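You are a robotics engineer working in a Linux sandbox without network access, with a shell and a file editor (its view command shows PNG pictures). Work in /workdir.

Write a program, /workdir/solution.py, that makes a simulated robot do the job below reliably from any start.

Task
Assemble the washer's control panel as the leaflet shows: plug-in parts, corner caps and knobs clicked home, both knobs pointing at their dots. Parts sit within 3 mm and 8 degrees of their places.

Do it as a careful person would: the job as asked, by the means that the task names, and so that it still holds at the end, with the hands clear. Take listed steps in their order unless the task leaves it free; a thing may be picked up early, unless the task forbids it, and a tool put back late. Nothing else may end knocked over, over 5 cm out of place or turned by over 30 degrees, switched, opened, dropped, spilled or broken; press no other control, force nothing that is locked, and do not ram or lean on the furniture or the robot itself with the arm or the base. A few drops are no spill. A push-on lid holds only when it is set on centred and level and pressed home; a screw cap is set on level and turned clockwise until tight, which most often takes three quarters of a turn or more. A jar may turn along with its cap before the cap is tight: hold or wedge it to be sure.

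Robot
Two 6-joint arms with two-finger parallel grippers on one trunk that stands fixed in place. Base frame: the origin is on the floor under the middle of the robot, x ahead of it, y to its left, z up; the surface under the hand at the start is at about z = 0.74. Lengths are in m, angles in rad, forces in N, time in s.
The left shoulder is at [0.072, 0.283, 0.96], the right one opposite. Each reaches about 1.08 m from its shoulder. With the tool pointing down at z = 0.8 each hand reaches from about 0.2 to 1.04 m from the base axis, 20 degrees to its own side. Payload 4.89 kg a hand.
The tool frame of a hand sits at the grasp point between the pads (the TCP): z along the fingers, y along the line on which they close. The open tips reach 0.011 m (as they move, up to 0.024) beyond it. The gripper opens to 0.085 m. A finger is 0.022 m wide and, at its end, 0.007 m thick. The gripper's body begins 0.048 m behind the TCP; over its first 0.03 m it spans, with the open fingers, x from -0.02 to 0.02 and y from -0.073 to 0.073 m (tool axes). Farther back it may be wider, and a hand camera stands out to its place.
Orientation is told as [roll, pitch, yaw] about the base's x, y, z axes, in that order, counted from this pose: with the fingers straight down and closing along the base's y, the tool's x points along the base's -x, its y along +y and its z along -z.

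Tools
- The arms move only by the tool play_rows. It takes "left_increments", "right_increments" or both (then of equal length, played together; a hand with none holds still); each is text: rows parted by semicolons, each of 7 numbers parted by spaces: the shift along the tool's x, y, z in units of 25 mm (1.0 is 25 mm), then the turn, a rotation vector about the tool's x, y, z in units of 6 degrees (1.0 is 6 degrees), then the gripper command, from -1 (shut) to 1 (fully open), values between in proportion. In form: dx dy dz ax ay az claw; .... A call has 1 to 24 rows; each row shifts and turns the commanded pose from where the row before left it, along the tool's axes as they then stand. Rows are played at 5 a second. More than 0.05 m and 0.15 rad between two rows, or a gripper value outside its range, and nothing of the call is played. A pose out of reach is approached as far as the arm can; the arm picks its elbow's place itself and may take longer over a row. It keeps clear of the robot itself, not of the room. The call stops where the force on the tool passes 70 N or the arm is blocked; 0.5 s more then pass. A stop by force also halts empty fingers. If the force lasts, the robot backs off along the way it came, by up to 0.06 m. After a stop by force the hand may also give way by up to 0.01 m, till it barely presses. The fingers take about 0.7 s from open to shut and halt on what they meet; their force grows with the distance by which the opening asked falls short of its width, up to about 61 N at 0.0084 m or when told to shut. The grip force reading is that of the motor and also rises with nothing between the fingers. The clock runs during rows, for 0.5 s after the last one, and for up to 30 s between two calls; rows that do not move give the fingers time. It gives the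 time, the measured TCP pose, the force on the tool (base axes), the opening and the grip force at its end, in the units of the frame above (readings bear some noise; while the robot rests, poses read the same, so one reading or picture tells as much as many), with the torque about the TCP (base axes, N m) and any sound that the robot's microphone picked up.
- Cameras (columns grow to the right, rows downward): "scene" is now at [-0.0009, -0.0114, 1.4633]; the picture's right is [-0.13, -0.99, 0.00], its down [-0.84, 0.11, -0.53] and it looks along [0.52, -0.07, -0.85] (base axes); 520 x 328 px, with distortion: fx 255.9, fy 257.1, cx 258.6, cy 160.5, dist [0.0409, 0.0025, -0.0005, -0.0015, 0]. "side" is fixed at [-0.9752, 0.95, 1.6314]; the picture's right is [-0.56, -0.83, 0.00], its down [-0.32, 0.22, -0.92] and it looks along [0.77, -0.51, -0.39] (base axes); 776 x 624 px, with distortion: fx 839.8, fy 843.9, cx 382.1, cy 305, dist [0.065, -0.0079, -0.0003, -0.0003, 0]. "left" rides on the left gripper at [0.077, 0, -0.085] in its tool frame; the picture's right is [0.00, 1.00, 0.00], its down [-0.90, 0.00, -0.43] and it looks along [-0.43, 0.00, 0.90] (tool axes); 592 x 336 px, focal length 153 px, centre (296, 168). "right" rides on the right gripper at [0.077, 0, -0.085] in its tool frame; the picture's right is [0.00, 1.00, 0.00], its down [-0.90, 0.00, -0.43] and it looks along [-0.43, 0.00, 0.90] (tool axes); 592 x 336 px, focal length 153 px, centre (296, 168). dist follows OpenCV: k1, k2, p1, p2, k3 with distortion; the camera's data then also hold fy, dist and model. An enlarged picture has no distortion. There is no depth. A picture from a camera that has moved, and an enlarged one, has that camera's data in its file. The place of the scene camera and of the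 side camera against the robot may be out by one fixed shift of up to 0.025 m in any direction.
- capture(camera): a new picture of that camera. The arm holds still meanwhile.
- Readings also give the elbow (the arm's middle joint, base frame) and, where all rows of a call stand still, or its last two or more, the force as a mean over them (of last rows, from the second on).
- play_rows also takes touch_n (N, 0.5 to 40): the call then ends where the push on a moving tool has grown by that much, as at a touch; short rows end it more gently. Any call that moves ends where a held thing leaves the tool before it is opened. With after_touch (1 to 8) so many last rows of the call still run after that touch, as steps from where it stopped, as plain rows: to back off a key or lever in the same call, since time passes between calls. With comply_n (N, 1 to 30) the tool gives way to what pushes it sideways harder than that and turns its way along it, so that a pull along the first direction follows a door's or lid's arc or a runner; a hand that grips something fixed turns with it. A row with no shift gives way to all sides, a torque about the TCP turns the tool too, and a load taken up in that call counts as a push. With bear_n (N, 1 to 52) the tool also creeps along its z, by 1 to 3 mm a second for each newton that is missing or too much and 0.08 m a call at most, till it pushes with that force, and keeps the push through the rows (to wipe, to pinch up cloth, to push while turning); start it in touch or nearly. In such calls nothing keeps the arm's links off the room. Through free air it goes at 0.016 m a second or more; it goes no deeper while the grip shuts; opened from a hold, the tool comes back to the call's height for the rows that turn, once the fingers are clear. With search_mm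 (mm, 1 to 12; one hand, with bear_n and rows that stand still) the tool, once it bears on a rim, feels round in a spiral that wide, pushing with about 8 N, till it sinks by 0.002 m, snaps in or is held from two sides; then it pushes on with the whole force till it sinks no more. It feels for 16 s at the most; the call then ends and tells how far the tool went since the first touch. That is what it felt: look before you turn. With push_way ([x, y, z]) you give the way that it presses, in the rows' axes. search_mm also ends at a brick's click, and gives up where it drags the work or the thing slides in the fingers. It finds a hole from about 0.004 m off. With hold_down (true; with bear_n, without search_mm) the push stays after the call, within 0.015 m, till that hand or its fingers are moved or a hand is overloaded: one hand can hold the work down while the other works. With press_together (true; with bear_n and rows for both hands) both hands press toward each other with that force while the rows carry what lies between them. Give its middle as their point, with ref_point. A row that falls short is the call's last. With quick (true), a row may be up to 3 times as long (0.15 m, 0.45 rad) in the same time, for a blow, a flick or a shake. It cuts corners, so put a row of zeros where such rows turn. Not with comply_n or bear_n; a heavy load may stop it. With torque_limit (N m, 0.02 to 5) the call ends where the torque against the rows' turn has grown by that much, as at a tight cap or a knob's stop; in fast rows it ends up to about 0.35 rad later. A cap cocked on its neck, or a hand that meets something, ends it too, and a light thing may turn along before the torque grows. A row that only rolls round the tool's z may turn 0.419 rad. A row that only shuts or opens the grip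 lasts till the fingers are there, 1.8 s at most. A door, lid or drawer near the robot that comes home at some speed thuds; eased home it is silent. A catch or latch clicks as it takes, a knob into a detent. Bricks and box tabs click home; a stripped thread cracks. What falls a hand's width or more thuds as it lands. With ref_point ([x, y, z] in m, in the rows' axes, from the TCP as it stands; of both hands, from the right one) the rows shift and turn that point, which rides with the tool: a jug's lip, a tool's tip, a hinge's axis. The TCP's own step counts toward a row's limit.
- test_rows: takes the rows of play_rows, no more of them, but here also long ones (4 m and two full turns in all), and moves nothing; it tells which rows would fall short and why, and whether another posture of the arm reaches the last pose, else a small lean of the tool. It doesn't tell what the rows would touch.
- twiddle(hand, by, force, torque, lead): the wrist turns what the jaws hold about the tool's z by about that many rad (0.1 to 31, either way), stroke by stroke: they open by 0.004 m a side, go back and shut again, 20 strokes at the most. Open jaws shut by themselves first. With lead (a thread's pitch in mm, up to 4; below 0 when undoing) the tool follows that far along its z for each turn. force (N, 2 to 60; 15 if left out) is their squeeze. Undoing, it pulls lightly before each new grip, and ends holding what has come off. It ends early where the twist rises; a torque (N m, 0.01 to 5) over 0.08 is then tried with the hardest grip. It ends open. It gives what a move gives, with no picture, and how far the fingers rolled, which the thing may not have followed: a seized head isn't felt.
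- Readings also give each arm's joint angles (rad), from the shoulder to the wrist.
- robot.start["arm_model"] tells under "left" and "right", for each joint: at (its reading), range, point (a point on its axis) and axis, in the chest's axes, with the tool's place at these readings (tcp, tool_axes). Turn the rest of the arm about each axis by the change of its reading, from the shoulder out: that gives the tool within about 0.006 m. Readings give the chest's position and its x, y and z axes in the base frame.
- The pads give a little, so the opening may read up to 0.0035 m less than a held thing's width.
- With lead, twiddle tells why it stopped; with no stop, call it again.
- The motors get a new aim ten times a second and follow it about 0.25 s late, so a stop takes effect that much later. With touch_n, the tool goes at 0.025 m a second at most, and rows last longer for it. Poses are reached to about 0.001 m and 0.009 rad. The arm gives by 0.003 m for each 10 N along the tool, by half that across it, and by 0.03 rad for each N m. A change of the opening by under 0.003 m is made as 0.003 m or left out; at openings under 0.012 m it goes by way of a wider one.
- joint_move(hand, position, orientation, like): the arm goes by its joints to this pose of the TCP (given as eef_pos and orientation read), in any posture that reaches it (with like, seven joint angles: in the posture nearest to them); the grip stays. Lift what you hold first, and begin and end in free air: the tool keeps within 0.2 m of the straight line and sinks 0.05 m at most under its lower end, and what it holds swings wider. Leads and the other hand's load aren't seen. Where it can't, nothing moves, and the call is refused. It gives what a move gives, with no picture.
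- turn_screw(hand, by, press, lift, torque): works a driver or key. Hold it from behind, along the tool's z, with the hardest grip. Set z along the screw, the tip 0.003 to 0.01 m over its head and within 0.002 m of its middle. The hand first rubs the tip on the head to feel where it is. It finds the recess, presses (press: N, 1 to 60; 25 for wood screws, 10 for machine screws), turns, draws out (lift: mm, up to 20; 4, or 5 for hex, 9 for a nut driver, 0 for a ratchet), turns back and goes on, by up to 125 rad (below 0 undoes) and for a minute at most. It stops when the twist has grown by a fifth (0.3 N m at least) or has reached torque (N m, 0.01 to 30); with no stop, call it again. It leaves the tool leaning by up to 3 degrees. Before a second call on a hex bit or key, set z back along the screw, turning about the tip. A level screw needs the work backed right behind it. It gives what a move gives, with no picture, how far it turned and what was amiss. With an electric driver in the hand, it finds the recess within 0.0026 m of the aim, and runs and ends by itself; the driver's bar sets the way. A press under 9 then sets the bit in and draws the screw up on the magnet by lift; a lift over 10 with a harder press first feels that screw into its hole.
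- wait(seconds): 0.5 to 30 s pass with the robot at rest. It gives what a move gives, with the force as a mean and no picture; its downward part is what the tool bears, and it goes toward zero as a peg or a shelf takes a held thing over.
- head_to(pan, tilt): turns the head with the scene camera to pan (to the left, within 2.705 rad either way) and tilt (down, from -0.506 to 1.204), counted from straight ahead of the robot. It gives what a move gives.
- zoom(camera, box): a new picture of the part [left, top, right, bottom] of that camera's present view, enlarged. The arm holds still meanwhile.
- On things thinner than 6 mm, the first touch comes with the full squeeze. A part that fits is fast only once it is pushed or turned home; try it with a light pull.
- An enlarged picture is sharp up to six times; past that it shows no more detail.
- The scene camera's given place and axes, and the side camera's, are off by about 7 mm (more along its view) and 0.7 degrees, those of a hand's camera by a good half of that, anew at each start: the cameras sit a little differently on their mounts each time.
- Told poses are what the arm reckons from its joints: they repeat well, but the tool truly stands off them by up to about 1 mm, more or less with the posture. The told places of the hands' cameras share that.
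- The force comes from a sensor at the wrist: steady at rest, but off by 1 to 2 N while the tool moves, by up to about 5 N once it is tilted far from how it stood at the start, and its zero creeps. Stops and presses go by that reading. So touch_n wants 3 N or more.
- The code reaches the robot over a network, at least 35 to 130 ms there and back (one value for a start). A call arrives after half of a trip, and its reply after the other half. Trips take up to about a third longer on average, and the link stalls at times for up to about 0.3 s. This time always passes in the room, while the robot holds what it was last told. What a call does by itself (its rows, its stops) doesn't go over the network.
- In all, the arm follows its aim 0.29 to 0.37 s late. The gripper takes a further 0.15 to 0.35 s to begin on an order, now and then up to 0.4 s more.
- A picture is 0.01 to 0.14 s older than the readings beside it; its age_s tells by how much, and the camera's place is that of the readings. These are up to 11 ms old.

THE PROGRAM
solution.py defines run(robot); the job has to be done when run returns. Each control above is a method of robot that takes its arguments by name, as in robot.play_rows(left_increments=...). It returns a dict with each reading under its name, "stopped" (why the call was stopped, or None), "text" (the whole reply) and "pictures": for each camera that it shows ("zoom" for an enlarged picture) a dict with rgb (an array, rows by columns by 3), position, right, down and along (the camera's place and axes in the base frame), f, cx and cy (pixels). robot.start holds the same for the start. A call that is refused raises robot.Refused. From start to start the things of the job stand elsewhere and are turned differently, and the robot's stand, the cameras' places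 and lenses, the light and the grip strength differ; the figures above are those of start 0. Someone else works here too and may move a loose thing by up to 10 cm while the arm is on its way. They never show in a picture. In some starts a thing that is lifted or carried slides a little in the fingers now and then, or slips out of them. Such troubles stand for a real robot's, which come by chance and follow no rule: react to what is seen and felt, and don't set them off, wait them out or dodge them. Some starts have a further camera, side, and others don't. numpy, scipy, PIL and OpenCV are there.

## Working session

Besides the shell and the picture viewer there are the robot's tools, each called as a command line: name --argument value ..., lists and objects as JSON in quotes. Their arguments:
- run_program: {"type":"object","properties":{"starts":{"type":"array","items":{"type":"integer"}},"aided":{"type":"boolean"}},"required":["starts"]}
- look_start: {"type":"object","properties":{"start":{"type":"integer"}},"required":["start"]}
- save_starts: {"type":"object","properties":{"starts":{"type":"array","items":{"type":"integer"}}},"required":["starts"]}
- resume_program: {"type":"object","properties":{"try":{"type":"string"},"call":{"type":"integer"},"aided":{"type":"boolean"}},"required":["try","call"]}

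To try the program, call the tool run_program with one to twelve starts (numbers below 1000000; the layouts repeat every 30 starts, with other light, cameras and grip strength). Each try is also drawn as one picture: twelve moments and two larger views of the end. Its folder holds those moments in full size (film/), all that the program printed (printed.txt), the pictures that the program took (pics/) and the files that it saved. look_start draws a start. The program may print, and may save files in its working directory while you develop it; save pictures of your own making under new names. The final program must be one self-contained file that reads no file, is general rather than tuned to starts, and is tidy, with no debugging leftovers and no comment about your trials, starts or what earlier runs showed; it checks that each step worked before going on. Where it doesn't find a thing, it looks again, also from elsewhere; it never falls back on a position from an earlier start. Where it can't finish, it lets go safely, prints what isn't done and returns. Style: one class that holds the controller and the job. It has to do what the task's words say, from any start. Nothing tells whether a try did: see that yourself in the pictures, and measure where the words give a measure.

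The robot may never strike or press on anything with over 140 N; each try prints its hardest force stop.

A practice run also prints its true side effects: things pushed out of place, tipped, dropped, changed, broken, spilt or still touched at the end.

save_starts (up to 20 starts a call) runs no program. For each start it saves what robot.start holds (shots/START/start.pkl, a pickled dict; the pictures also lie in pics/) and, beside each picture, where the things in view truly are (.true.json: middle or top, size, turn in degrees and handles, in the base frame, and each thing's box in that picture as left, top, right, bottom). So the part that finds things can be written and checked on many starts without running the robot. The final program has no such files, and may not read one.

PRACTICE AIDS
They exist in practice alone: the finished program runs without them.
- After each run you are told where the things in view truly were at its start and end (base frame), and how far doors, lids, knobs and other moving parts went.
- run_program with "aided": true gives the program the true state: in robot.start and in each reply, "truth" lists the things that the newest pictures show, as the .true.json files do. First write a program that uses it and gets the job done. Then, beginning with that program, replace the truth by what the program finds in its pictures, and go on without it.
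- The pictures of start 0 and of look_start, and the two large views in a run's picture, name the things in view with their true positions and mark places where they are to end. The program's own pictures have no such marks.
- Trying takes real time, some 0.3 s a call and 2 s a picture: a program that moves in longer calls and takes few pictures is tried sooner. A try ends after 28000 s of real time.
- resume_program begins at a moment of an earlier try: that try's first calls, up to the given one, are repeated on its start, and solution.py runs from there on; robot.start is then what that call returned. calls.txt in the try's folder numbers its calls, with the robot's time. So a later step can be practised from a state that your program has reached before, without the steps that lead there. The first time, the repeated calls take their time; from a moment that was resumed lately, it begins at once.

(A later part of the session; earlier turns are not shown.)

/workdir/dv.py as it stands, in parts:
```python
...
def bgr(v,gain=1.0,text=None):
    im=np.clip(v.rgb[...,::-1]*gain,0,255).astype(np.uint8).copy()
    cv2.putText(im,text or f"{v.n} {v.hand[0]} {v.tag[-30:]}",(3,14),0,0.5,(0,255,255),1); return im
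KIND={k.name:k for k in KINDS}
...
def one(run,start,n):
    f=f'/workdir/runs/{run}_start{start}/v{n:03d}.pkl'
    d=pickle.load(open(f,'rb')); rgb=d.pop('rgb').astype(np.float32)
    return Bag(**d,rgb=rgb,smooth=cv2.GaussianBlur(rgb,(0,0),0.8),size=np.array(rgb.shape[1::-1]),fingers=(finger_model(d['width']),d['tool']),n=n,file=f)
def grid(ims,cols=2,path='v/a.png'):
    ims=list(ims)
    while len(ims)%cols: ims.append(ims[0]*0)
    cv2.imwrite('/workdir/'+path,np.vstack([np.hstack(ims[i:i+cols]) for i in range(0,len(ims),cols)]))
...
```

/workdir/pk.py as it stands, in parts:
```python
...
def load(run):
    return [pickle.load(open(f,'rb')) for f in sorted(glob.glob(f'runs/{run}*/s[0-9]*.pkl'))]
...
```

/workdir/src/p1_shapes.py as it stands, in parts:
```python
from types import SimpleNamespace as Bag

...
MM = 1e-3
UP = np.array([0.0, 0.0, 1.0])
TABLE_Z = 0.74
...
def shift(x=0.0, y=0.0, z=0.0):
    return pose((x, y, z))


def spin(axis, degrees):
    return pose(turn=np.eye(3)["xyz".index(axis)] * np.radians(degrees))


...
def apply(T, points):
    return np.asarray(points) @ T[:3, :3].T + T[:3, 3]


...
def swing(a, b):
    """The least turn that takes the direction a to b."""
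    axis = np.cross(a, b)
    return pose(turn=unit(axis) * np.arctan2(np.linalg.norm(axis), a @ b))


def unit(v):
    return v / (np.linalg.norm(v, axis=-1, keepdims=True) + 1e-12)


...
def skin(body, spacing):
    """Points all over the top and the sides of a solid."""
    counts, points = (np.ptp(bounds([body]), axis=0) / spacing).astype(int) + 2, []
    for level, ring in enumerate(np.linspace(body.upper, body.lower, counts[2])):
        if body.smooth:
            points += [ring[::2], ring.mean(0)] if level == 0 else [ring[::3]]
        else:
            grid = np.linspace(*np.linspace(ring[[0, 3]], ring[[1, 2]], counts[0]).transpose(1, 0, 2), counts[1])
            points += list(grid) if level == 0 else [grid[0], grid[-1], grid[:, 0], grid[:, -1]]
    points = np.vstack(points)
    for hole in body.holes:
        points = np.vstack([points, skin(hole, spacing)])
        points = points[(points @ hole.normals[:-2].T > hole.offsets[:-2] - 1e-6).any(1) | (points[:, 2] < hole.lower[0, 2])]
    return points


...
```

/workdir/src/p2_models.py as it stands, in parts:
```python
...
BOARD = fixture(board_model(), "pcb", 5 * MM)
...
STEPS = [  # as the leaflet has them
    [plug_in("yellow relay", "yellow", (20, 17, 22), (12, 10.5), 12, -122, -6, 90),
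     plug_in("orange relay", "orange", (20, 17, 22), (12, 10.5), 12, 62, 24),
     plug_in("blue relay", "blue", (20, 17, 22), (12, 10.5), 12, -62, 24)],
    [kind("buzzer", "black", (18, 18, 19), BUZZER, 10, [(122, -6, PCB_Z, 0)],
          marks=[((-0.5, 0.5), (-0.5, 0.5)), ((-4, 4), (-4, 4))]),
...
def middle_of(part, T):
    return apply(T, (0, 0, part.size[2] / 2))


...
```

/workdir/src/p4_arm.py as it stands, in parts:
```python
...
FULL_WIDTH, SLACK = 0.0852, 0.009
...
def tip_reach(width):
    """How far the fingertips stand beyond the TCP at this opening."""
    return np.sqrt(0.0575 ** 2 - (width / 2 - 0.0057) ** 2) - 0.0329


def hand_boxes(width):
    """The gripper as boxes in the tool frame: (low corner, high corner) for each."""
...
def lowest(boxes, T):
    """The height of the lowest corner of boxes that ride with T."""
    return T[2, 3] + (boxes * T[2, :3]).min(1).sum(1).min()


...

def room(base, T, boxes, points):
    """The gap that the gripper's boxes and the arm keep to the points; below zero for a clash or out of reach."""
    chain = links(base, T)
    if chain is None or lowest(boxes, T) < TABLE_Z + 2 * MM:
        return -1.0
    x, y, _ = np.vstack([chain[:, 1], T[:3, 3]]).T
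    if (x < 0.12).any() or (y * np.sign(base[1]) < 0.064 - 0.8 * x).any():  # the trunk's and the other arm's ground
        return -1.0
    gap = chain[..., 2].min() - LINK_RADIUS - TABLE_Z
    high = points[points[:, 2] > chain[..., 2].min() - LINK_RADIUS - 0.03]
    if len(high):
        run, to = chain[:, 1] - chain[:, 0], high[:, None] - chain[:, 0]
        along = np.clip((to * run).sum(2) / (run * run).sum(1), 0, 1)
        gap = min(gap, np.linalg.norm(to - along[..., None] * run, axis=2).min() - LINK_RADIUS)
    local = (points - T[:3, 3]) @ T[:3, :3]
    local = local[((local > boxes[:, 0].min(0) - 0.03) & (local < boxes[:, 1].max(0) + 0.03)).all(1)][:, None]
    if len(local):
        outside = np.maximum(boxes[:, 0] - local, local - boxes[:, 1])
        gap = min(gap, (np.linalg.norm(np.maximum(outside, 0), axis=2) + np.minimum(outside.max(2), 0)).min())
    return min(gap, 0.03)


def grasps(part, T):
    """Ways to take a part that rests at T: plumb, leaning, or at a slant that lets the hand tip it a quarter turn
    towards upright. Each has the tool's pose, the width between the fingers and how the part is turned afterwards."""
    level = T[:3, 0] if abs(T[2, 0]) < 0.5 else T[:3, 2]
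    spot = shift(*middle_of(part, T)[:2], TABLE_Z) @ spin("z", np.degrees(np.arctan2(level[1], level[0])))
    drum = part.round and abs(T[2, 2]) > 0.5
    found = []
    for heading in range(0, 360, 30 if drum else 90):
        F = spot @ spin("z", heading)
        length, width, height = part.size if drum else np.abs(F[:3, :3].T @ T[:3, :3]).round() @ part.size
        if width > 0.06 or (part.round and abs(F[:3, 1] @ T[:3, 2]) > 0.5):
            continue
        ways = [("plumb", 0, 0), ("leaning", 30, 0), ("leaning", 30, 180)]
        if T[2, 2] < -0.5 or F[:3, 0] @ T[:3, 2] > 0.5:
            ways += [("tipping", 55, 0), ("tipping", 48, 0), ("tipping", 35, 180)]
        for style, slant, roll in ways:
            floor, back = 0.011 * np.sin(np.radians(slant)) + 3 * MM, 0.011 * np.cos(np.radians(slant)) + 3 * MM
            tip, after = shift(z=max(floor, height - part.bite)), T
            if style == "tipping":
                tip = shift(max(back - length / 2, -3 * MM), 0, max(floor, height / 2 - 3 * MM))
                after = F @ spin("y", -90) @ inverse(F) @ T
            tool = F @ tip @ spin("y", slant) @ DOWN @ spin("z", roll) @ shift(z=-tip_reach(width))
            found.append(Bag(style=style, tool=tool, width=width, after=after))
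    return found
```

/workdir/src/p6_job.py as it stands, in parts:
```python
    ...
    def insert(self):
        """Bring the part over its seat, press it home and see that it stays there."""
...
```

```bash
cd /workdir && cat src/p6_job.py
```

```text
    # ------------------------------------------------------------ finding a part

    def likeliest(self, part, blobs_seen, refuted):
        """The blob that is most like the part."""
        def doubt(blob):
            return unlikeness(blob, part) + 3 * sum(np.linalg.norm(blob.place - place) < 0.015 for place in refuted)
        twins = [other for other in KINDS if (other.size == part.size).all()]
        best = min((blob for blob in blobs_seen if min(twins, key=lambda twin: unlikeness(blob, twin)) is part),
                   key=doubt, default=None)
        return best if best and doubt(best) < 4.5 else None

    def find_fascia(self):
        for searches in ({}, WIDE_SEARCH, None):
            hand = self.fascia is not None and self.overlook(self.fascia[:3, 3], 0.34)
            self.fascia = None
            if hand:
                self.scan(hand)
            if self.fascia is not None:
                T, self.fascia = self.fascia, None
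                return T
            if searches is not None:
                self.survey(**searches)
        raise RuntimeError("it was not found")

    def find(self, part):
        """The pose in which a part of this kind rests on the table, seen from close by."""
        if part is FASCIA:
            return self.find_fascia()
        refuted = []
        for searches in ({}, WIDE_SEARCH, None):
            for _ in range(5):
                expected = self.likeliest(part, self.loose, refuted)
                if not expected:
                    break
                hand = self.overlook(expected.place, 0.22)
                if hand:
                    self.scan(hand)
                    near = [blob for blob in self.loose if np.linalg.norm(blob.place - expected.place) < 0.025]
                    blob = self.likeliest(part, near, refuted)
                    T = self.examine(hand, part, blob.place) if blob else None
                    if T is not None:
                        self.loose = [other for other in self.loose if other is not blob]
                        return T
                refuted.append(expected.place)
            if searches is not None:
                self.survey(**searches)
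        raise RuntimeError("it was not found")

    def examine(self, hand, part, place):
        """How the part rests at this place; None if what is there does not look like it."""
        radius = 0.02 + part.size.max() / 2
        views = [self.look(hand, place, radius)]
        fits = postures(views[0], part, place, self.models())
        log('examine', part.name, views[0].n, [(round(float(f.share), 2), np.round(f.pose[:3, 2], 1).tolist()) for f in fits[:4]])
        fits = [found for found in fits if found.share > max(0.4, 0.7 * fits[0].share)]
        if not part.marks:
            return fits[0].pose if fits else None
        for found in (found for found in fits if found.pose[2, 2] > -0.5):
            view = next((view for view in views if faces(view, part, found.pose)), None)
            middle, heading = middle_of(part, found.pose), np.degrees(np.arctan2(*-found.pose[1::-1, 2]))
            if not view and self.stand_over(hand, middle, 0.2, heading + np.array([0, 25, -25]), angles=(33,)):
                view = self.look(hand, middle, radius)
                views.append(view)
            if not view and found.share > 0.7:
                return found.pose
            again = view and settle(view, part, found.pose, self.models())
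            if view: log('  mark', view.n, round(float(again.share), 2), round(float(marked(view, part, again.pose)), 3))  #dev
            if again and again.share > 0.35 and marked(view, part, again.pose) > 0.08:
                return again.pose
        return next((found.pose for found in fits[:3] if found.pose[2, 2] < -0.5), None)

    # ------------------------------------------------------------ planning

    def ease(self, hand, tool, width, points):
        """How well a hand can stand at this pose, opened round this width; below zero if it cannot."""
        near = points[np.linalg.norm(points - tool[:3, 3], axis=1) < 0.6]
        gap = room(self.base[hand], tool, hand_boxes(width + SLACK), near)
        if gap < 1.5 * MM:
            return -1.0
        return min(gap, 7 * MM) + (3 - abs(roll_of(self.base[hand], tool))) * 0.2 * MM

    def transfer(self, part, T, style, goals):
        """The easiest way to take the part from T to one of the goals, which are given for each grasp; or None."""
        best, points = None, self.obstacles()
        for rank, hand in enumerate(self.hands_for(T[:3, 3])):
            for grasp in grasps(part, T):
                held = inverse(grasp.tool) @ T
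                first = self.ease(hand, grasp.tool, grasp.width, points) if grasp.style == style else -1.0
                for goal, cost in goals(grasp) if first > 0 else ():
                    cost += rank * 2 * MM + grasp.width / 50
                    if best and first + min(first, 7.6 * MM) - cost <= best.score:
                        continue
                    last = self.ease(hand, goal @ inverse(held), grasp.width - 2 * MM, points)
                    score = min(first, last) + (first + last) / 2 - cost
                    if last > 0 and (not best or score > best.score):
                        best = Bag(hand=hand, kind=part, start=T, held=held, width=grasp.width, goal=goal, score=score,
                                   seat=None)
        return best

    def free_spots(self, near, seat):
        """Clear places on the table, from which an arm can also reach the seat; the nearest first."""
        known = [apply(T, thing.cloud) for thing, T in self.scene() if thing is not LEAFLET] + [near]
        known += [blob.place for blob in self.loose
                  if any(unlikeness(blob, part) < 1.6 for part in KINDS if part.paint not in ("black", "grey"))]
        hull = cv2.convexHull(np.float32(np.vstack(known)[:, :2]))
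        line = np.arange(-0.5, 0.5, 0.02)
        spots = np.array([near[:2] + (x, y) for x in line for y in line])
        spots = spots[[cv2.pointPolygonTest(hull, tuple(spot), True) > -0.01 for spot in spots]]
        clear = cKDTree(self.obstacles()[:, :2]).query(spots)[0]
        chosen = []
        for i in np.argsort(np.linalg.norm(spots - near[:2], axis=1) - 6 * np.minimum(clear, 0.07)):
            reach = [np.linalg.norm([spots[i], seat[:2]] - base[:2], axis=1) for base in self.base.values()]
            if clear[i] > 0.04 and any(0.36 < spot < 0.82 and far < 0.895 for spot, far in reach) and all(
                    np.linalg.norm(spots[i] - spot) > 0.05 for spot in chosen):
                chosen.append(spots[i])
        return chosen[:12]

    def plan(self, part, T):
        """The next move of a part: into a seat if it stands upright, else a quarter turn on the table, and where
        neither can be done from where it is, to a better place."""
        targets, upright = [self.board @ seat for seat in self.vacant(part)], T[2, 2] > 0.5
        goals = [(target @ turn, np.linalg.norm((target - T)[:3, 3]) / 100) for target in targets for turn in part.turns]
        move = upright and self.transfer(part, T, "plumb", lambda grasp: goals)
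        if move:
            move.seat = inverse(self.board) @ move.goal
            return move
        spots, points = self.free_spots(middle_of(part, T), targets[0][:3, 3]), self.obstacles()

        def on_table(grasp):
            return [(resting(part, spin("z", heading) @ grasp.after, spot), rank * 0.3 * MM)
                    for rank, spot in enumerate(spots) for heading in range(0, 360, 30)]

        def handy(goal):
            return np.linalg.norm((goal - T)[:3]) > 0.03 and any(
                grasp.style == ("plumb" if upright else "tipping")
                and self.ease(hand, grasp.tool, grasp.width, points) > 6 * MM
                for grasp in grasps(part, goal) for hand in self.base)

        move = self.transfer(part, T, "tipping", on_table)
        goals = [] if move else [(goal, cost) for goal, cost in on_table(Bag(after=T)) if handy(goal)]
        for style in ("plumb", "leaning"):
            move = move or self.transfer(part, T, style, lambda grasp: goals)
        if not move:
            raise RuntimeError("no arm can take it from where it is")
        return move

    # ------------------------------------------------------------ picking up and putting down

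    def pick(self, move):
        """Take the part, after a last look from just above it."""
        hand, part = move.hand, move.kind
        self.opening[hand] = move.width + SLACK
        above = shift(z=0.035)
        self.travel(hand, above @ move.start @ inverse(move.held))
        view = self.look(hand, middle_of(part, move.start), 0.012 + part.radius)
        found = settle(view, part, move.start, self.models())
        log('pick', view.n, round(float(found.share), 2), found.count, show(inverse(move.start) @ found.pose), self.now[hand + '_grip_width'])
        if found.share < 0.35:
            raise RuntimeError("it is no longer where it was")
        self.move(hand, above @ found.pose @ inverse(move.held))
        self.trim(hand, self.tool(hand) @ move.held, above @ found.pose)
        if self.lower(hand, 0.035):
            raise RuntimeError("the fingers met something on their way down")
        move.held = inverse(self.tool(hand)) @ found.pose
        move.held[1, 3] -= middle_of(part, move.held)[1]
        width = self.grip(hand, 0.0)
        log('gripped', width, self.now[hand + '_grasp_force'], self.now[hand + '_contact_force'])
        if not -3.5 * MM < width - move.width < 1.5 * MM:
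            raise RuntimeError("the fingers did not close on it")
        self.load = move
        if move.seat is not None:
            self.sight_load(self.look(hand, middle_of(part, found.pose), part.radius + 0.008), touching=True)

    def let_go(self, hand):
        self.load = None
        self.grip(hand, self.now[hand + "_grip_width"] + SLACK - 2 * MM)
        self.move(hand, shift(z=0.04) @ self.aim[hand])

    def put_down(self, goal):
        move, part = self.load, self.load.kind
        self.travel(move.hand, shift(z=0.025) @ goal @ inverse(move.held))
        touched = self.lower(move.hand, 0.035, 3.0)
        log('put', touched, show(inverse(goal) @ self.tool(move.hand) @ move.held), self.now[move.hand + '_grip_width'], self.now[move.hand + '_contact_force'])
        if not touched:
            raise RuntimeError("it did not meet the table")
        self.let_go(move.hand)
        self.note(part, goal)

    def note(self, part, T):
        """Remember that the part rests at T."""
        if part is FASCIA:
            self.fascia = T
        else:
            self.loose.append(Bag(place=middle_of(part, T), cloud=apply(T, part.cloud), tone=tones(PAINT[part.paint]),
                                  area=usual_area(part)))

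    # ------------------------------------------------------------ seating

    def sight_board(self, view):
        """Measure the board afresh."""
        thing, seat = self.face()
        others = [(other.model, T) for other, T in self.scene() if other is not thing]
        others += [(self.load.kind.model, view.tool @ self.load.held)] if self.load else []
        T = self.board @ seat
        found = fit([view], thing.model, T, others)
        if found.share < 0.45:
            guess = sweep(view, thing.model, [T @ spin("z", a) for a in range(-4, 5)], others, 0.012)[0][1]
            found = max(found, fit([view], thing.model, guess, others), key=lambda found: found.share)
        log('board', view.n, round(float(found.share), 2), found.count, show(inverse(T) @ found.pose))
        if found.share < 0.3 and found.count >= 40:
            raise RuntimeError("the board is no longer where it was")
        if found.count >= 40:
            self.board = found.pose @ inverse(seat)

    def sight_load(self, view, touching=False):
        """Measure how the part sits in the fingers. One picture cannot tell a shift across the hand from one along it:
        a touch settles its height, and in the air it is taken to slide downwards."""
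        move, part = self.load, self.load.kind
        leeway = (0.003 * touching, 0.001, 0.004 * (not touching), 0.005, 0.02, 0.03 * (len(part.turns) < 12))
        fits = [fit([view], part.model, view.tool @ shift(z=slid) @ move.held, self.models(), leeway, (14, 8, 4, 3),
                    view.tool[:3, :3]) for slid in ((0.0,) if touching else (0.0, 0.004, 0.008))]
        found = fits[0] if fits[0].share > 0.85 * max(each.share for each in fits) else max(fits, key=lambda each: each.share)
        log('load', view.n, [round(float(f.share), 2) for f in fits], found.count, show(pose((inverse(view.tool) @ found.pose - move.held)[:3, 3], turn_of(inverse(view.tool) @ found.pose @ inverse(move.held)))))
        if found.share < 0.25:
            raise RuntimeError("it has turned in the fingers")
        move.held = inverse(view.tool) @ found.pose

    def over_seat(self, height=0.0):
        return shift(z=height) @ self.board @ self.load.seat

    def height(self):
        """How far the held part is above its seat."""
        return (self.tool(self.load.hand) @ self.load.held - self.over_seat())[2, 3]

    def sight_both(self, touching=False):
        """Measure the held part and the board in one picture; gives the part's pose."""
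        move = self.load
        view = self.look(move.hand, self.over_seat(self.height() / 2)[:3, 3], move.kind.radius + 0.02)
        self.sight_load(view, touching)
        if move.kind is not FASCIA:
            self.sight_board(view)
        log('off', show(inverse(self.over_seat()) @ view.tool @ move.held))
        return view.tool @ move.held

    def push(self, force, stride=2 * MM):
        """Press the part down; says whether it has gone home."""
        hand = self.load.hand
        self.lower(hand, max(self.height(), 0.0) + 0.005 + force * 0.6 * MM, force, stride)
        log('  push', force, show(inverse(self.over_seat()) @ self.tool(hand) @ self.load.held), self.now[hand + '_contact_force'], self.now[hand + '_grip_width'])
        return self.clicked or (not self.load.kind.clicks and self.height() < 1.5 * MM)

    def press_home(self):
        """Line the part up by sight and press it; where it stands on a rim, look again or feel for the opening."""
        move = self.load
        hand, part, hover = move.hand, move.kind, move.kind.mouth + 0.005
        self.clicked = False
        for last in (False, False, True):
            self.move(hand, self.over_seat(hover) @ inverse(move.held))
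            for _ in range(4):
                if self.trim(hand, self.sight_both(), self.over_seat(hover)):
                    break
            home, first = self.push(4), self.height()
            if home or self.push(12) or self.push(20):
                return True
            if self.height() < max(first - 0.5 * MM, part.mouth - 2.5 * MM):
                break
            if self.height() > part.mouth + 0.008:
                return False
            move.held = shift(z=self.height() - part.mouth) @ move.held
            miss = np.linalg.norm((self.sight_both(touching=True) - self.over_seat())[:2, 3])
            if last or miss < 1.2 * MM:
                self.play(hand, [self.aim[hand]] * 2, bear_n=12, search_mm=3)
                log('  search', [l for l in self.now['text'].split('\n') if l.startswith('the ')], self.now[hand + '_contact_force'], show(inverse(self.over_seat()) @ self.tool(hand) @ move.held))
                break
        return self.clicked or self.push(30) or self.push(40, 4 * MM)

    def insert(self):
        """Bring the part over its seat, press it home and see that it stays there."""
        move = self.load
        hand, part = move.hand, move.kind
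        high = max(self.cruise - self.over_seat()[2, 3], part.mouth + 0.02)
        aside = 1.7 * max(self.outfit(hand)[-1, 1, 0] - 0.016, 0.0)
        self.travel(hand, self.over_seat(high) @ inverse(move.held) @ shift(-aside))
        self.sight_load(self.look(hand, middle_of(part, self.tool(hand) @ move.held), part.radius + 0.008))
        self.sight_board(self.look(hand, self.over_seat()[:3, 3], max(part.radius, 0.07)))
        if aside:
            self.move(hand, self.over_seat(high) @ inverse(move.held))
        if not self.press_home():
            raise RuntimeError("it would not go home")
        self.let_go(hand)
        self.seated.append(Bag(kind=part, seat=move.seat))
        view = self.look(hand, (self.board @ move.seat)[:3, 3], part.radius + 0.025)
        self.sight_board(view)
        found = fit([view], part.model, self.board @ move.seat, self.models()[:-1], (0.0001, 0.001, 0.005, 0.02, 0.02, 0.05))
        log('seen', view.n, round(float(found.share), 2), show(inverse(self.board @ move.seat) @ found.pose))

    # ------------------------------------------------------------ the job

    def prepare(self):
        self.find_board()
        self.find_leaflet()
        for hand in ("right", "left"):
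            self.calibrate(hand)
            log(hand, 'board', show(self.board), 'mount', show(self.mount[hand]))
        self.survey()
        log('fascia', self.fascia is not None and show(self.fascia), 'leaflet', self.leaflet is not None and show(self.leaflet))

    def advance(self, part):
        """Bring one part of this kind a move nearer to its seat."""
        T = self.find(part)
        try:
            move = self.plan(part, T)
        except RuntimeError:
            self.note(part, T)
            raise
        log('PLAN', part.name, move.hand, show(T), '->', show(move.goal), 'score %.1f' % (move.score * 1000), 'w', move.width)
        self.pick(move)
        if move.seat is None:
            self.put_down(move.goal)
        else:
            self.insert()

    def recover(self):
        """After a setback: get clear, put back what is held, and look at the board and the place afresh."""
        hand = self.active
        place = np.r_[self.tool(hand)[:2, 3], TABLE_Z]
        if self.load:
            self.put_down(self.load.start)
        elif self.opening[hand] == 0:
            self.let_go(hand)
        self.find_board()
        hand = self.overlook(place)
        if hand:
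            self.scan(hand)

    def do_step(self, step):
        """Seat all parts of one step; one that gives trouble twice waits for the others."""
        setbacks = {part.name: 0 for part in step}
        for _ in range(40):
            waiting = [part for part in step if self.vacant(part) and setbacks[part.name] < 5 + len(part.seats)]
            if not waiting:
                break
            part = min(waiting, key=lambda part: setbacks[part.name] // 2)
            try:
                self.advance(part)
            except (RuntimeError, self.robot.Refused) as trouble:
                log('TROUBLE', part.name, trouble)
                print(f"{part.name}: {trouble}")
                setbacks[part.name] += 3 if "not found" in str(trouble) else 1
                self.recover()
        return not any(self.vacant(part) for part in step)

    def withdraw(self):
        """Set down what is still held and take both hands clear."""
        if self.load:
            hand = self.load.hand
            self.lower(hand, 0.3, 3.0)
            self.let_go(hand)
        for hand in self.base:
            self.park(hand)

    def assemble(self):
        for stage in (self.prepare_and_build, self.withdraw):
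            try:
                stage()
            except (RuntimeError, self.robot.Refused) as trouble:
                log('STOP', trouble)
                print(f"Stopped: {trouble}")
        missing = [part.name for part in KINDS for _ in self.vacant(part)]
        print("Not done: " + ", ".join(missing) if missing else "The panel is assembled.")

    def prepare_and_build(self):
        self.prepare()
        all(self.do_step(step) for step in STEPS)


def run(robot):
    PanelAssembler(robot).assemble()
```

```bash
cd /workdir && cat dev/hooks.py dv.py lg.sh; cat dev/r4.py; cat t13.py; ls runs dev
```

```text
# ---- development hooks (never part of the final program)
import pickle, sys, time, traceback
_look = PanelAssembler.look
_count = [0]
_calls = [0]
_job = [None]
class _Counting:
    def __init__(self, robot): self._r = robot
    def __getattr__(self, name):
        f = getattr(self._r, name)
        if name in ('start', 'Refused'): return f
        def call(*a, **k):
            _calls[0] += 1
            r = f(*a, **k)
            j = _job[0]
            if name == 'play_rows' and j is not None:
                hand = 'left' if 'left_increments' in k else 'right'
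                with open('motion.txt', 'a') as o:
                    A = j.aim[hand] @ DOWN  # (aim before the call)
                    print(_calls[0], r['clock'], hand, *np.round(A[:3, 3], 5), *np.round(Rotation.from_matrix(A[:3, :3]).as_euler('xyz'), 4), *r[hand + '_eef_pos'], *r[hand + '_orientation'],
                          *r[hand + '_contact_force'], r[hand + '_grip_width'], int(bool(r['stopped'])), file=o)
            return r
        return call
def _named(x):
    if isinstance(x, Bag) and 'kind' in vars(x): return Bag(**{**vars(x), 'kind': x.kind.name})
    if isinstance(x, list): return [_named(y) for y in x]
    return x
def _unnamed(x):
    if isinstance(x, Bag) and 'kind' in vars(x): return Bag(**{**vars(x), 'kind': next(k for k in KINDS if k.name == x.kind)})
    if isinstance(x, list): return [_unnamed(y) for y in x]
    return x
def restore(robot, folder, n):
    """The job as it stood at view n of an earlier try."""
    job = PanelAssembler.__new__(PanelAssembler)
    d = pickle.load(open('/workdir/runs/%s/v%03d.pkl' % (folder, n), 'rb'))
    vars(job).update({k: _unnamed(v) for k, v in d['state'].items()})
    job.robot = _Counting(robot); _job[0] = job; _calls[0] = d['call']; _count[0] = n + 1
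    return job
def _saving_look(self, hand, *a, **k):
    view = _look(self, hand, *a, **k)
    view.n = _count[0]
    caller = '/'.join(f.name for f in traceback.extract_stack()[-4:-1])
    state = {k: _named(v) for k, v in vars(self).items() if k != 'robot'}
    state['now'] = {k: v for k, v in self.now.items() if k != 'pictures'}
    pickle.dump(dict(rgb=view.rgb.astype(np.uint8), camera=view.camera, tool=view.tool, f=view.f, centre=view.centre, hand=hand,
                     width=self.now[hand + '_grip_width'], tag=caller, board=self.board, leaflet=self.leaflet, clock=self.now['clock'],
                     load=self.load and (self.load.kind.name, self.load.held), seated=[(p.kind.name, p.seat) for p in self.seated],
                     state=state, call=_calls[0]),
                open('v%03d.pkl' % _count[0], 'wb'))
    _count[0] += 1
    return view
PanelAssembler.look = _saving_look
def show(T):
    return '%s %s' % (np.round(T[:3, 3] * 1000, 1), np.round(np.degrees(turn_of(T)), 1))
_init = PanelAssembler.__init__
def _init2(self, robot):
    _job[0] = self; _init(self, _Counting(robot))
PanelAssembler.__init__ = _init2
def log(*a):
    with open('log.txt', 'a') as f: print('%6.1f c%d' % (_job[0].now['clock'], _calls[0]), *a, file=f)
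# offline helpers
import sys, pickle, glob
exec(open('/workdir/src/p1_shapes.py').read())
import os
if os.path.exists('/workdir/src/p2_models.py'): exec(open('/workdir/src/p2_models.py').read())
exec(open('/workdir/src/p3_vision.py').read())
exec(open('/workdir/src/p4_arm.py').read())
from pk import load, show
from mont import mont
def mkview(p, mount=np.zeros(6), gain=1.0):
    C=np.eye(4); C[:3,:3]=Rotation.from_matrix(np.array([p['right'],p['down'],p['along']]).T).as_matrix(); C[:3,3]=p['position']
    rgb=p['rgb'].astype(np.float32)*np.float32(gain)
    return Bag(fingers=([],np.eye(4)),tool=C@inverse(LENS),told=C,camera=C@pose(mount[:3],mount[3:6]),f=p['f'],centre=np.array([p['cx'],p['cy']])-0.5,rgb=rgb,smooth=cv2.GaussianBlur(rgb,(0,0),0.8),size=np.array(rgb.shape[1::-1]))
def draw(view, items, k=2, gain=1.3):
    im=cv2.resize(np.clip(view.rgb[...,::-1]*gain,0,255).astype(np.uint8),None,fx=k,fy=k,interpolation=cv2.INTER_CUBIC)
    for model,T,others in items:
        e=outline(view,model,T,others,4.0)
        if not len(e.points): continue
        match(e,T,3); ok=(np.abs(misses(e,T))<1.3)&(e.weight>0.5)
        for p,o in zip(project(view,apply(T,e.points)),ok):
            cv2.circle(im,tuple(np.int32(((p+0.5)*k-0.5)*16)),14,(0,255,0) if o else (255,0,255),-1,cv2.LINE_AA,4)
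    return im
def views(run, start=None):
    out=[]
    for f in sorted(glob.glob(f'/workdir/runs/{run}_start{start if start is not None else "*"}/v[0-9]*.pkl')):
        d=pickle.load(open(f,'rb')); rgb=d.pop('rgb').astype(np.float32)
        out.append(Bag(**d,rgb=rgb,smooth=cv2.GaussianBlur(rgb,(0,0),0.8),size=np.array(rgb.shape[1::-1]),fingers=(finger_model(d['width']),d['tool']),n=int(f[-7:-4]),file=f))
    return out
def bgr(v,gain=1.0,text=None):
    im=np.clip(v.rgb[...,::-1]*gain,0,255).astype(np.uint8).copy()
    cv2.putText(im,text or f"{v.n} {v.hand[0]} {v.tag[-30:]}",(3,14),0,0.5,(0,255,255),1); return im
KIND={k.name:k for k in KINDS}
def showT(T): return '%s %s' % (np.round(T[:3, 3] * 1000, 1), np.round(np.degrees(turn_of(T)), 1))
def load_job(run, start, n):
    """A job object (without a robot) as it stood at view n."""
    g = {}
    exec(open('/workdir/solution.py').read(), g)
    g['log'] = lambda *a: print(*a)
    class R: Refused = Exception
    job = g['restore'](R(), f'{run}_start{start}', n)
    return g, job
def one(run,start,n):
    f=f'/workdir/runs/{run}_start{start}/v{n:03d}.pkl'
    d=pickle.load(open(f,'rb')); rgb=d.pop('rgb').astype(np.float32)
    return Bag(**d,rgb=rgb,smooth=cv2.GaussianBlur(rgb,(0,0),0.8),size=np.array(rgb.shape[1::-1]),fingers=(finger_model(d['width']),d['tool']),n=n,file=f)
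def grid(ims,cols=2,path='v/a.png'):
    ims=list(ims)
    while len(ims)%cols: ims.append(ims[0]*0)
    cv2.imwrite('/workdir/'+path,np.vstack([np.hstack(ims[i:i+cols]) for i in range(0,len(ims),cols)]))
log=lambda *a: None
#!/bin/bash
# lg.sh run start [from-pattern]: compact log
f=runs/$1_start$2/log.txt
sed -n "/${3:-.}/,\$p" $f | grep -v -e 'None.*TOUCH' -e ' put ' -e gripped | sed -e 's/  */ /g' -e 's/\[ /[/g' -e 's/ \]/]/g' -e 's/stopped in row [0-9]* ([a-z]* hand)://' | cut -c1-${W:-170}
import random
def run(robot):
    job = PanelAssembler(robot)
    truth = [None]
    zoom = robot.zoom
    class Spy(_Counting):
        def __getattr__(self, name):
            f = _Counting.__getattr__(self, name)
            if name != 'zoom': return f
            def call(**k):
                r = f(**k); truth[0] = r.get('truth'); return r
            return call
    job.robot = Spy(robot)
    job.prepare()
    rng = np.random.default_rng(int(job.board[0, 3] * 1e4))
    K = {k.name: k for k in KINDS}
    names = ['green button', 'buzzer', 'blue relay', 'white button', 'fuse', 'corner cap', 'display', 'knob', 'yellow relay']
    alias = {'green button': 'start button', 'buzzer': 'round buzzer', 'blue relay': 'motor relay', 'white button': 'programme button', 'fuse': 'fuse carrier',
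             'corner cap': 'corner cap', 'display': 'display module', 'knob': 'knob', 'yellow relay': 'valve relay'}
    hand = job.hands_for(job.board[:3, 3])[0]
    def portray():
        out = []
        for offset in ((0, -0.11, 0), (0.09, 0, 0), (0, 0.11, 0)):
            if job.stand_over(hand, job.board[:3, 3] + offset, 0.25, (0, -30, 30), (12, 24, 33)):
                out.append(job.look(hand, job.board[:3, 3], 0.11).n)
        return out
    before, records = portray(), []
    slots = list(rng.permutation(np.linspace(-125, 125, len(names))))
    for name, x in zip(names, slots):
        part = K[name]
        try:
            T = job.find(part)
            at = apply(job.board, np.array([x, rng.uniform(-30, 30), 0]) * MM)
            goals = [(shift(z=0.062 + rng.uniform(0, 0.015)) @ resting(part, spin('z', a) @ T, at), rng.uniform(0, 0.002)) for a in range(0, 360, 30)]
            move = job.transfer(part, T, 'plumb', lambda g: goals)
            if not move: job.note(part, T); continue
            job.pick(move)
            job.travel(move.hand, move.goal @ inverse(move.held))
            job.load = None; job.grip(move.hand, FULL_WIDTH); robot.wait(seconds=1.0)
            after = portray()
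            things = [t for t in (truth[0]['things'] if isinstance(truth[0], dict) else truth[0]) if alias[name] in t['name']]
            log(name, things)
            if not things: before = after; continue
            p = min((np.array(t['centre']) for t in things), key=lambda p: np.linalg.norm(p - at))
            close = []
            for heading in (-110, 0, 110):
                if job.stand_over(hand, p, 0.2, heading + np.array([0, 20, -20]), (28,)):
                    close.append(job.look(hand, p, 0.02 + part.radius).n)
            records.append(dict(name=name, before=before, after=after, close=close, middle=p, things=things))
            pickle.dump(records, open('records.pkl', 'wb'))
            before = after
        except RuntimeError as e:
            log('TROUBLE', name, e); job.recover()
from t11 import *
import sys,time
R=recs(); ims=[]; found={}
for i in (map(int,sys.argv[1:]) if len(sys.argv)>1 else range(len(R))):
    r=R[i]; P=KIND[r['name']]
    t0=time.time(); por=[]
    for a,b in zip(r['before'],r['after']):
        A,B=one('018',r['st'],a),one('018',r['st'],b)
        B.evidence=novelty(A,B,np.eye(4),0.758,P.paint,'pcb'); por.append(B)
    board=B.board
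    new=newcomer(por,board,P)
    if not new: print(i,r['name'],'none'); continue
    c,spread=new
    if np.linalg.norm(c-r['middle'])>0.03: print(i,r['name'],'elsewhere',c); continue
    V=[one('018',r['st'],n) for n in r['close']]
    poses=tumble_search(P,c,spread,por,V)
    t1=time.time()
    fits=sorted((fit(V,P.model,T,[(BOARD.model,board)],(0.003,)*3+(0.1,)*3,(9,5,3)) for T in poses),key=lambda f:-f.share)
    f=fits[0]; found[i]=(r['name'],r['st'],r['close'][0],f.pose)
    t=min(r['things'],key=lambda t:np.linalg.norm(np.array(t['centre'])-r['middle']))
    print(i,r['name'],'loc',np.round((c-r['middle'])*1000),'fit',np.round((middle_of(P,f.pose)-r['middle'])*1000,1),'tilt',round(np.degrees(np.arccos(f.pose[2,2]))),t['tilt'],[round(float(x.share),2) for x in fits[:4]],'%.1f %.1f'%(t1-t0,time.time()-t1),flush=True)
pickle.dump(found,open('fallen.pkl','wb')); print(len(BOARD.cloud),len(FASCIA.cloud))
dev:
hooks.py
r1.py
r2.py
r3.py
r4.py

runs:
003_start0
004_start0
005_start0
006_start0
007_start0
008_start0
008_start11
008_start16
008_start21
008_start23
008_start24
009_start0
010_start0
011_start0
012_start0
012_start11
013_start11
014_start11
014_start16
015_start16
015_start21
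016_start16
016_start21
017_start1
017_start16
017_start21
018_start2
018_start3
018_start4
018_start5
```

```bash
cd /workdir && cp -r src src_bak2 && python3 - <<'EOF'
import re
p='src/p4_arm.py'; s=open(p).read()
s=s.replace('''            found.append(Bag(style=style, tool=tool, width=width, after=after))
    return found
''','''            found.append(Bag(style=style, tool=tool, width=width, after=after, way=-UP, slack=SLACK, cost=width / 50))
    return found
''')
s+='''

def odd_grasps(part, T):
    """Ways to take a part that lies anyhow: across any two of its sides, at a slant and off its middle if need be.
    Afterwards it is turned to the side that needs the least slant, or upright if it can be."""
    own, inset, found = apply(T, part.cloud), np.maximum(part.size * 0.4 - 2 * MM, 0.0), []
    sides = [spin("z", a)[:3, 0] for a in range(0, 360, 15 if part.round else 90)] + [UP, -UP]
    for side in sides:
        across, flank = T[:3, :3] @ side, part.round and not side[2]
        width = part.size[0] if flank else np.abs(side) @ part.size
        if width > 0.06 or abs(across[2]) > 0.75:
            continue
        F, way = np.eye(4), unit(across * across[2] - UP)
        F[:3, :3] = np.c_[np.cross(across, way), across, way]
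        spread = inset * (UP if flank else (1 - np.abs(side)) * (0.6 if part.round else 1.0))
        spots = np.unique((np.mgrid[-1:2, -1:2, -1:2].reshape(3, -1).T * spread).round(5), axis=0)
        first = np.eye(3)[np.abs(side).argmin() if side[2] else 2]
        ups = [T[:3, :3] @ axis * sign for axis in (first, np.cross(first, side)) for sign in (1, -1)]
        for slant in (0, 15, -15, 30, -30, 45, -45):
            G = F @ spin("y", slant)
            up = -G[:3, 2] if part.round and side[2] else max(ups, key=lambda up: up @ (0.2 * T[:3, 2] - G[:3, 2]))
            for spot, aside in product(spots, (0.0, -7 * MM, 7 * MM)):
                tool = shift(*middle_of(part, T) + T[:3, :3] @ spot) @ G @ shift(aside, 0, 3.5 * MM - tip_reach(width))
                if clearance(tool, hand_boxes(width + 2 * MM), own) > 0.5 * MM:
                    cost = (np.linalg.norm(spot) + abs(aside)) / 12 + (1 + G[2, 2]) * 3 * MM
                    found += [Bag(style="odd", tool=tool, width=width, after=swing(up, UP) @ T, way=G[:3, 2], slack=slack,
                                  cost=cost + (SLACK - slack) / 2) for slack in (SLACK, 5 * MM)]
    return found
'''
s=s.replace('''    local = (points - T[:3, 3]) @ T[:3, :3]
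    local = local[((local > boxes[:, 0].min(0) - 0.03) & (local < boxes[:, 1].max(0) + 0.03)).all(1)][:, None]
    if len(local):
        outside = np.maximum(boxes[:, 0] - local, local - boxes[:, 1])
        gap = min(gap, (np.linalg.norm(np.maximum(outside, 0), axis=2) + np.minimum(outside.max(2), 0)).min())
    return min(gap, 0.03)
''','''    return min(gap, clearance(T, boxes, points))
''')
s=s.replace('''def room(base, T''','''def clearance(T, boxes, points, most=0.02):
    """The gap between boxes that ride with T and the points; below zero for a clash."""
    local = (points - T[:3, 3]) @ T[:3, :3]
    local = local[((local > boxes[:, 0].min(0) - most) & (local < boxes[:, 1].max(0) + most)).all(1)][:, None]
    outside = np.maximum(boxes[:, 0] - local, local - boxes[:, 1])
    return (np.linalg.norm(np.maximum(outside, 0), axis=2) + np.minimum(outside.max(2), 0)).min(initial=most)


def room(base, T''')
open(p,'w').write(s)
p='src/p1_shapes.py'; s=open(p).read()
s=s.replace("from types import","from itertools import product\nfrom types import")
s=s.replace("points += [ring[::2], ring.mean(0)] if level == 0 else [ring[::3]]","points += [ring, ring.mean(0)] if level == 0 else [ring[::2]]")
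open(p,'w').write(s)
EOF
cat > t14.py <<'EOF'
from dv import *
import time
F=pickle.load(open('fallen.pkl','rb'))
full=len(sys.argv)>1
print(len(BOARD.cloud))
for i,(name,st,n,T) in F.items():
    P=KIND[name]; v=one('018',st,n); B=v.board
    pts=[apply(B,BOARD.cloud)]
    own=apply(T,P.cloud)
    if full:
        step=next(k for k,s in enumerate(STEPS) if any(q is P for q in s))
        for s in STEPS[:min(step,2)+1]:
            for q in s:
                for seat in q.seats:
                    c=apply(B@seat,q.cloud)
                    if q is not P and cKDTree(c).query(own)[0].min()>0.003: pts.append(c)
    pts=np.vstack(pts); near=pts[np.linalg.norm(pts-middle_of(P,T),axis=1)<0.15]
    t0=time.time(); G=odd_grasps(P,T); t1=time.time()
    gaps=np.array([min(clearance(g.tool,np.vstack([hand_boxes(g.width+g.slack),hand_boxes(g.width)[:6]]),near,0.007),lowest(hand_boxes(g.width),g.tool)-TABLE_Z-0.001) for g in G])
    k=np.argmax(gaps-[g.cost for g in G]) if G else None
    print(i,name,'tilt',round(np.degrees(np.arccos(T[2,2]))),'n',len(G),'ok',(gaps>0.001).sum(),'best gap %.1f'%(gaps.max()*1000),'chosen %.1f cost %.1f slack %.0f w %.0f lean %.0f'%(gaps[k]*1000,G[k].cost*1000,G[k].slack*1000,G[k].width*1000,np.degrees(np.arccos(-G[k].way[2]))),'%.1f %.1f'%(t1-t0,time.time()-t1),flush=True)
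EOF
python3 t14.py full
```

```text
6068
0 green button tilt 93 n 1624 ok 0 best gap 0.6 chosen -0.1 cost 0.9 slack 9 w 33 lean 15 0.4 9.0
1 buzzer tilt 1 n 3024 ok 340 best gap 7.0 chosen 7.0 cost 0.5 slack 9 w 18 lean 0 0.4 7.0
2 blue relay tilt 90 n 1512 ok 180 best gap 7.0 chosen 7.0 cost 0.6 slack 9 w 22 lean 0 0.2 4.1
3 white button tilt 94 n 1500 ok 0 best gap -0.4 chosen -1.1 cost 1.9 slack 9 w 16 lean 30 0.3 6.7
4 fuse tilt 116 n 1512 ok 0 best gap -1.8 chosen -2.7 cost 0.3 slack 9 w 22 lean 15 0.2 4.2
6 display tilt 154 n 1512 ok 256 best gap 7.0 chosen 7.0 cost 1.6 slack 9 w 24 lean 0 0.5 3.0
7 yellow relay tilt 90 n 1512 ok 10 best gap 1.6 chosen 1.1 cost 1.2 slack 9 w 22 lean 0 0.2 3.4
8 green button tilt 94 n 1624 ok 0 best gap 0.9 chosen 0.9 cost 0.1 slack 9 w 16 lean 15 0.4 6.9
9 buzzer tilt 88 n 2268 ok 180 best gap 7.0 chosen 7.0 cost 1.0 slack 9 w 19 lean 2 0.3 5.6
10 blue relay tilt 74 n 1512 ok 12 best gap 2.4 chosen 1.3 cost 0.4 slack 9 w 20 lean 3 0.2 3.6
11 white button tilt 92 n 1500 ok 6 best gap 1.4 chosen 0.8 cost 0.0 slack 9 w 16 lean 10 0.3 4.7
12 fuse tilt 90 n 1512 ok 0 best gap -0.9 chosen -0.9 cost 1.3 slack 9 w 22 lean 15 0.2 6.0
13 corner cap tilt 88 n 2268 ok 170 best gap 6.2 chosen 6.2 cost 0.9 slack 9 w 16 lean 2 0.2 8.0
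14 display tilt 94 n 1512 ok 658 best gap 7.0 chosen 7.0 cost 0.0 slack 9 w 31 lean 4 0.6 2.9
15 yellow relay tilt 90 n 1512 ok 0 best gap -0.6 chosen -1.3 cost 1.2 slack 9 w 22 lean 0 0.2 2.7
16 green button tilt 77 n 1592 ok 0 best gap -0.2 chosen -0.2 cost 1.5 slack 9 w 16 lean 6 0.3 6.9
17 blue relay tilt 90 n 1512 ok 2 best gap 1.2 chosen 0.3 cost 0.6 slack 9 w 22 lean 15 0.2 4.3
18 white button tilt 0 n 2016 ok 850 best gap 7.0 chosen 7.0 cost 1.3 slack 9 w 16 lean 30 0.4 5.6
19 fuse tilt 75 n 1512 ok 106 best gap 7.0 chosen 6.9 cost 1.3 slack 9 w 22 lean 14 0.2 4.4
22 yellow relay tilt 89 n 1512 ok 118 best gap 4.8 chosen 4.0 cost 1.1 slack 9 w 20 lean 18 0.2 4.1
23 green button tilt 93 n 1624 ok 0 best gap -1.8 chosen -1.9 cost 1.0 slack 9 w 16 lean 15 0.3 8.2
24 buzzer tilt 88 n 2268 ok 0 best gap 0.6 chosen 0.6 cost 0.8 slack 9 w 19 lean 2 0.3 5.5
25 blue relay tilt 90 n 1512 ok 352 best gap 6.1 chosen 6.1 cost 0.5 slack 9 w 22 lean 0 0.2 4.0
26 white button tilt 94 n 1616 ok 0 best gap -0.5 chosen -1.0 cost 0.2 slack 9 w 33 lean 4 0.4 3.9
27 fuse tilt 90 n 1512 ok 20 best gap 3.3 chosen 3.3 cost 1.2 slack 9 w 22 lean 0 0.2 3.9
29 display tilt 73 n 1512 ok 240 best gap 7.0 chosen 7.0 cost 1.3 slack 9 w 54 lean 37 0.5 1.8
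30 yellow relay tilt 79 n 1512 ok 80 best gap 5.6 chosen 4.9 cost 1.3 slack 9 w 22 lean 11 0.2 3.4
```

```bash
cd /workdir && cat > t14.py <<'EOF'
from dv import *
import time
F=pickle.load(open('fallen.pkl','rb'))
full=True
for i,(name,st,n,T) in F.items():
    if i not in (0,3,4,7,8,10,11,12,15,16,17,23,24,26): continue
    P=KIND[name]; v=one('018',st,n); B=v.board
    pts=[apply(B,BOARD.cloud)]
    own=apply(T,P.cloud)
    step=next(k for k,s in enumerate(STEPS) if any(q is P for q in s))
    for s in STEPS[:min(step,2)+1]:
        for q in s:
            for seat in q.seats:
                c=apply(B@seat,q.cloud)
                if q is not P and cKDTree(c).query(own)[0].min()>0.003: pts.append(c)
    pts=np.vstack(pts); near=pts[np.linalg.norm(pts-middle_of(P,T),axis=1)<0.06]
    G=odd_grasps(P,T)[::2]; out=[]
    for rib,slack,up in ((1,5,0),(0,5,0),(1,3,0),(1,3,1.5),(0,3,1.5)):
        k=[0,1,2,3,4,5] if rib else [0,2,3,5]
        out.append(max(clearance(g.tool@shift(z=-up*MM),np.vstack([hand_boxes(g.width+slack*MM)[k],hand_boxes(g.width)[k]]),near,0.007) for g in G))
    print(i,name,np.round(np.array(out)*1000,1),flush=True)
EOF
python3 t14.py; python3 - <<'EOF'
import sys; sys.path.insert(0,'/workdir')
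from dv import *
F=pickle.load(open('/workdir/fallen.pkl','rb'))
ims=[]
for i in (0,3,4,12,15,16,23,24,26):
    name,st,n,T=F[i]; v=one('018',st,n+1)
    ims.append(cv2.resize(bgr(v,1.3,f'{i} {name}'),(444,252)))
grid(ims,3)
EOF
```

```text
0 green button [0.6 3.2 1.6 1.9 4.7]
3 white button [-0.4 -0.4 -0.4 -0.2 -0.2]
4 fuse [-1.8 -0.5 -1.7 -1.4  0.8]
7 yellow relay [1.6 2.7 1.9 2.6 3.3]
8 green button [0.9 0.9 1.5 1.5 1.5]
10 blue relay [2.4 3.3 3.1 3.1 3.3]
11 white button [1.4 1.4 1.9 2.8 2.8]
12 fuse [-0.9 -0.1 -0.9 -0.2  0.6]
15 yellow relay [-0.6 -0.6 -0.4  0.6  0.6]
16 green button [-0.2 -0.2 -0.   0.6  0.6]
17 blue relay [1.2 3.6 1.8 2.9 4.7]
23 green button [-1.8 -1.8 -1.3 -1.3 -0.7]
24 buzzer [0.6 0.6 0.6 2.  2. ]
26 white button [-0.5  1.2 -0.5  0.2  1.4]
```

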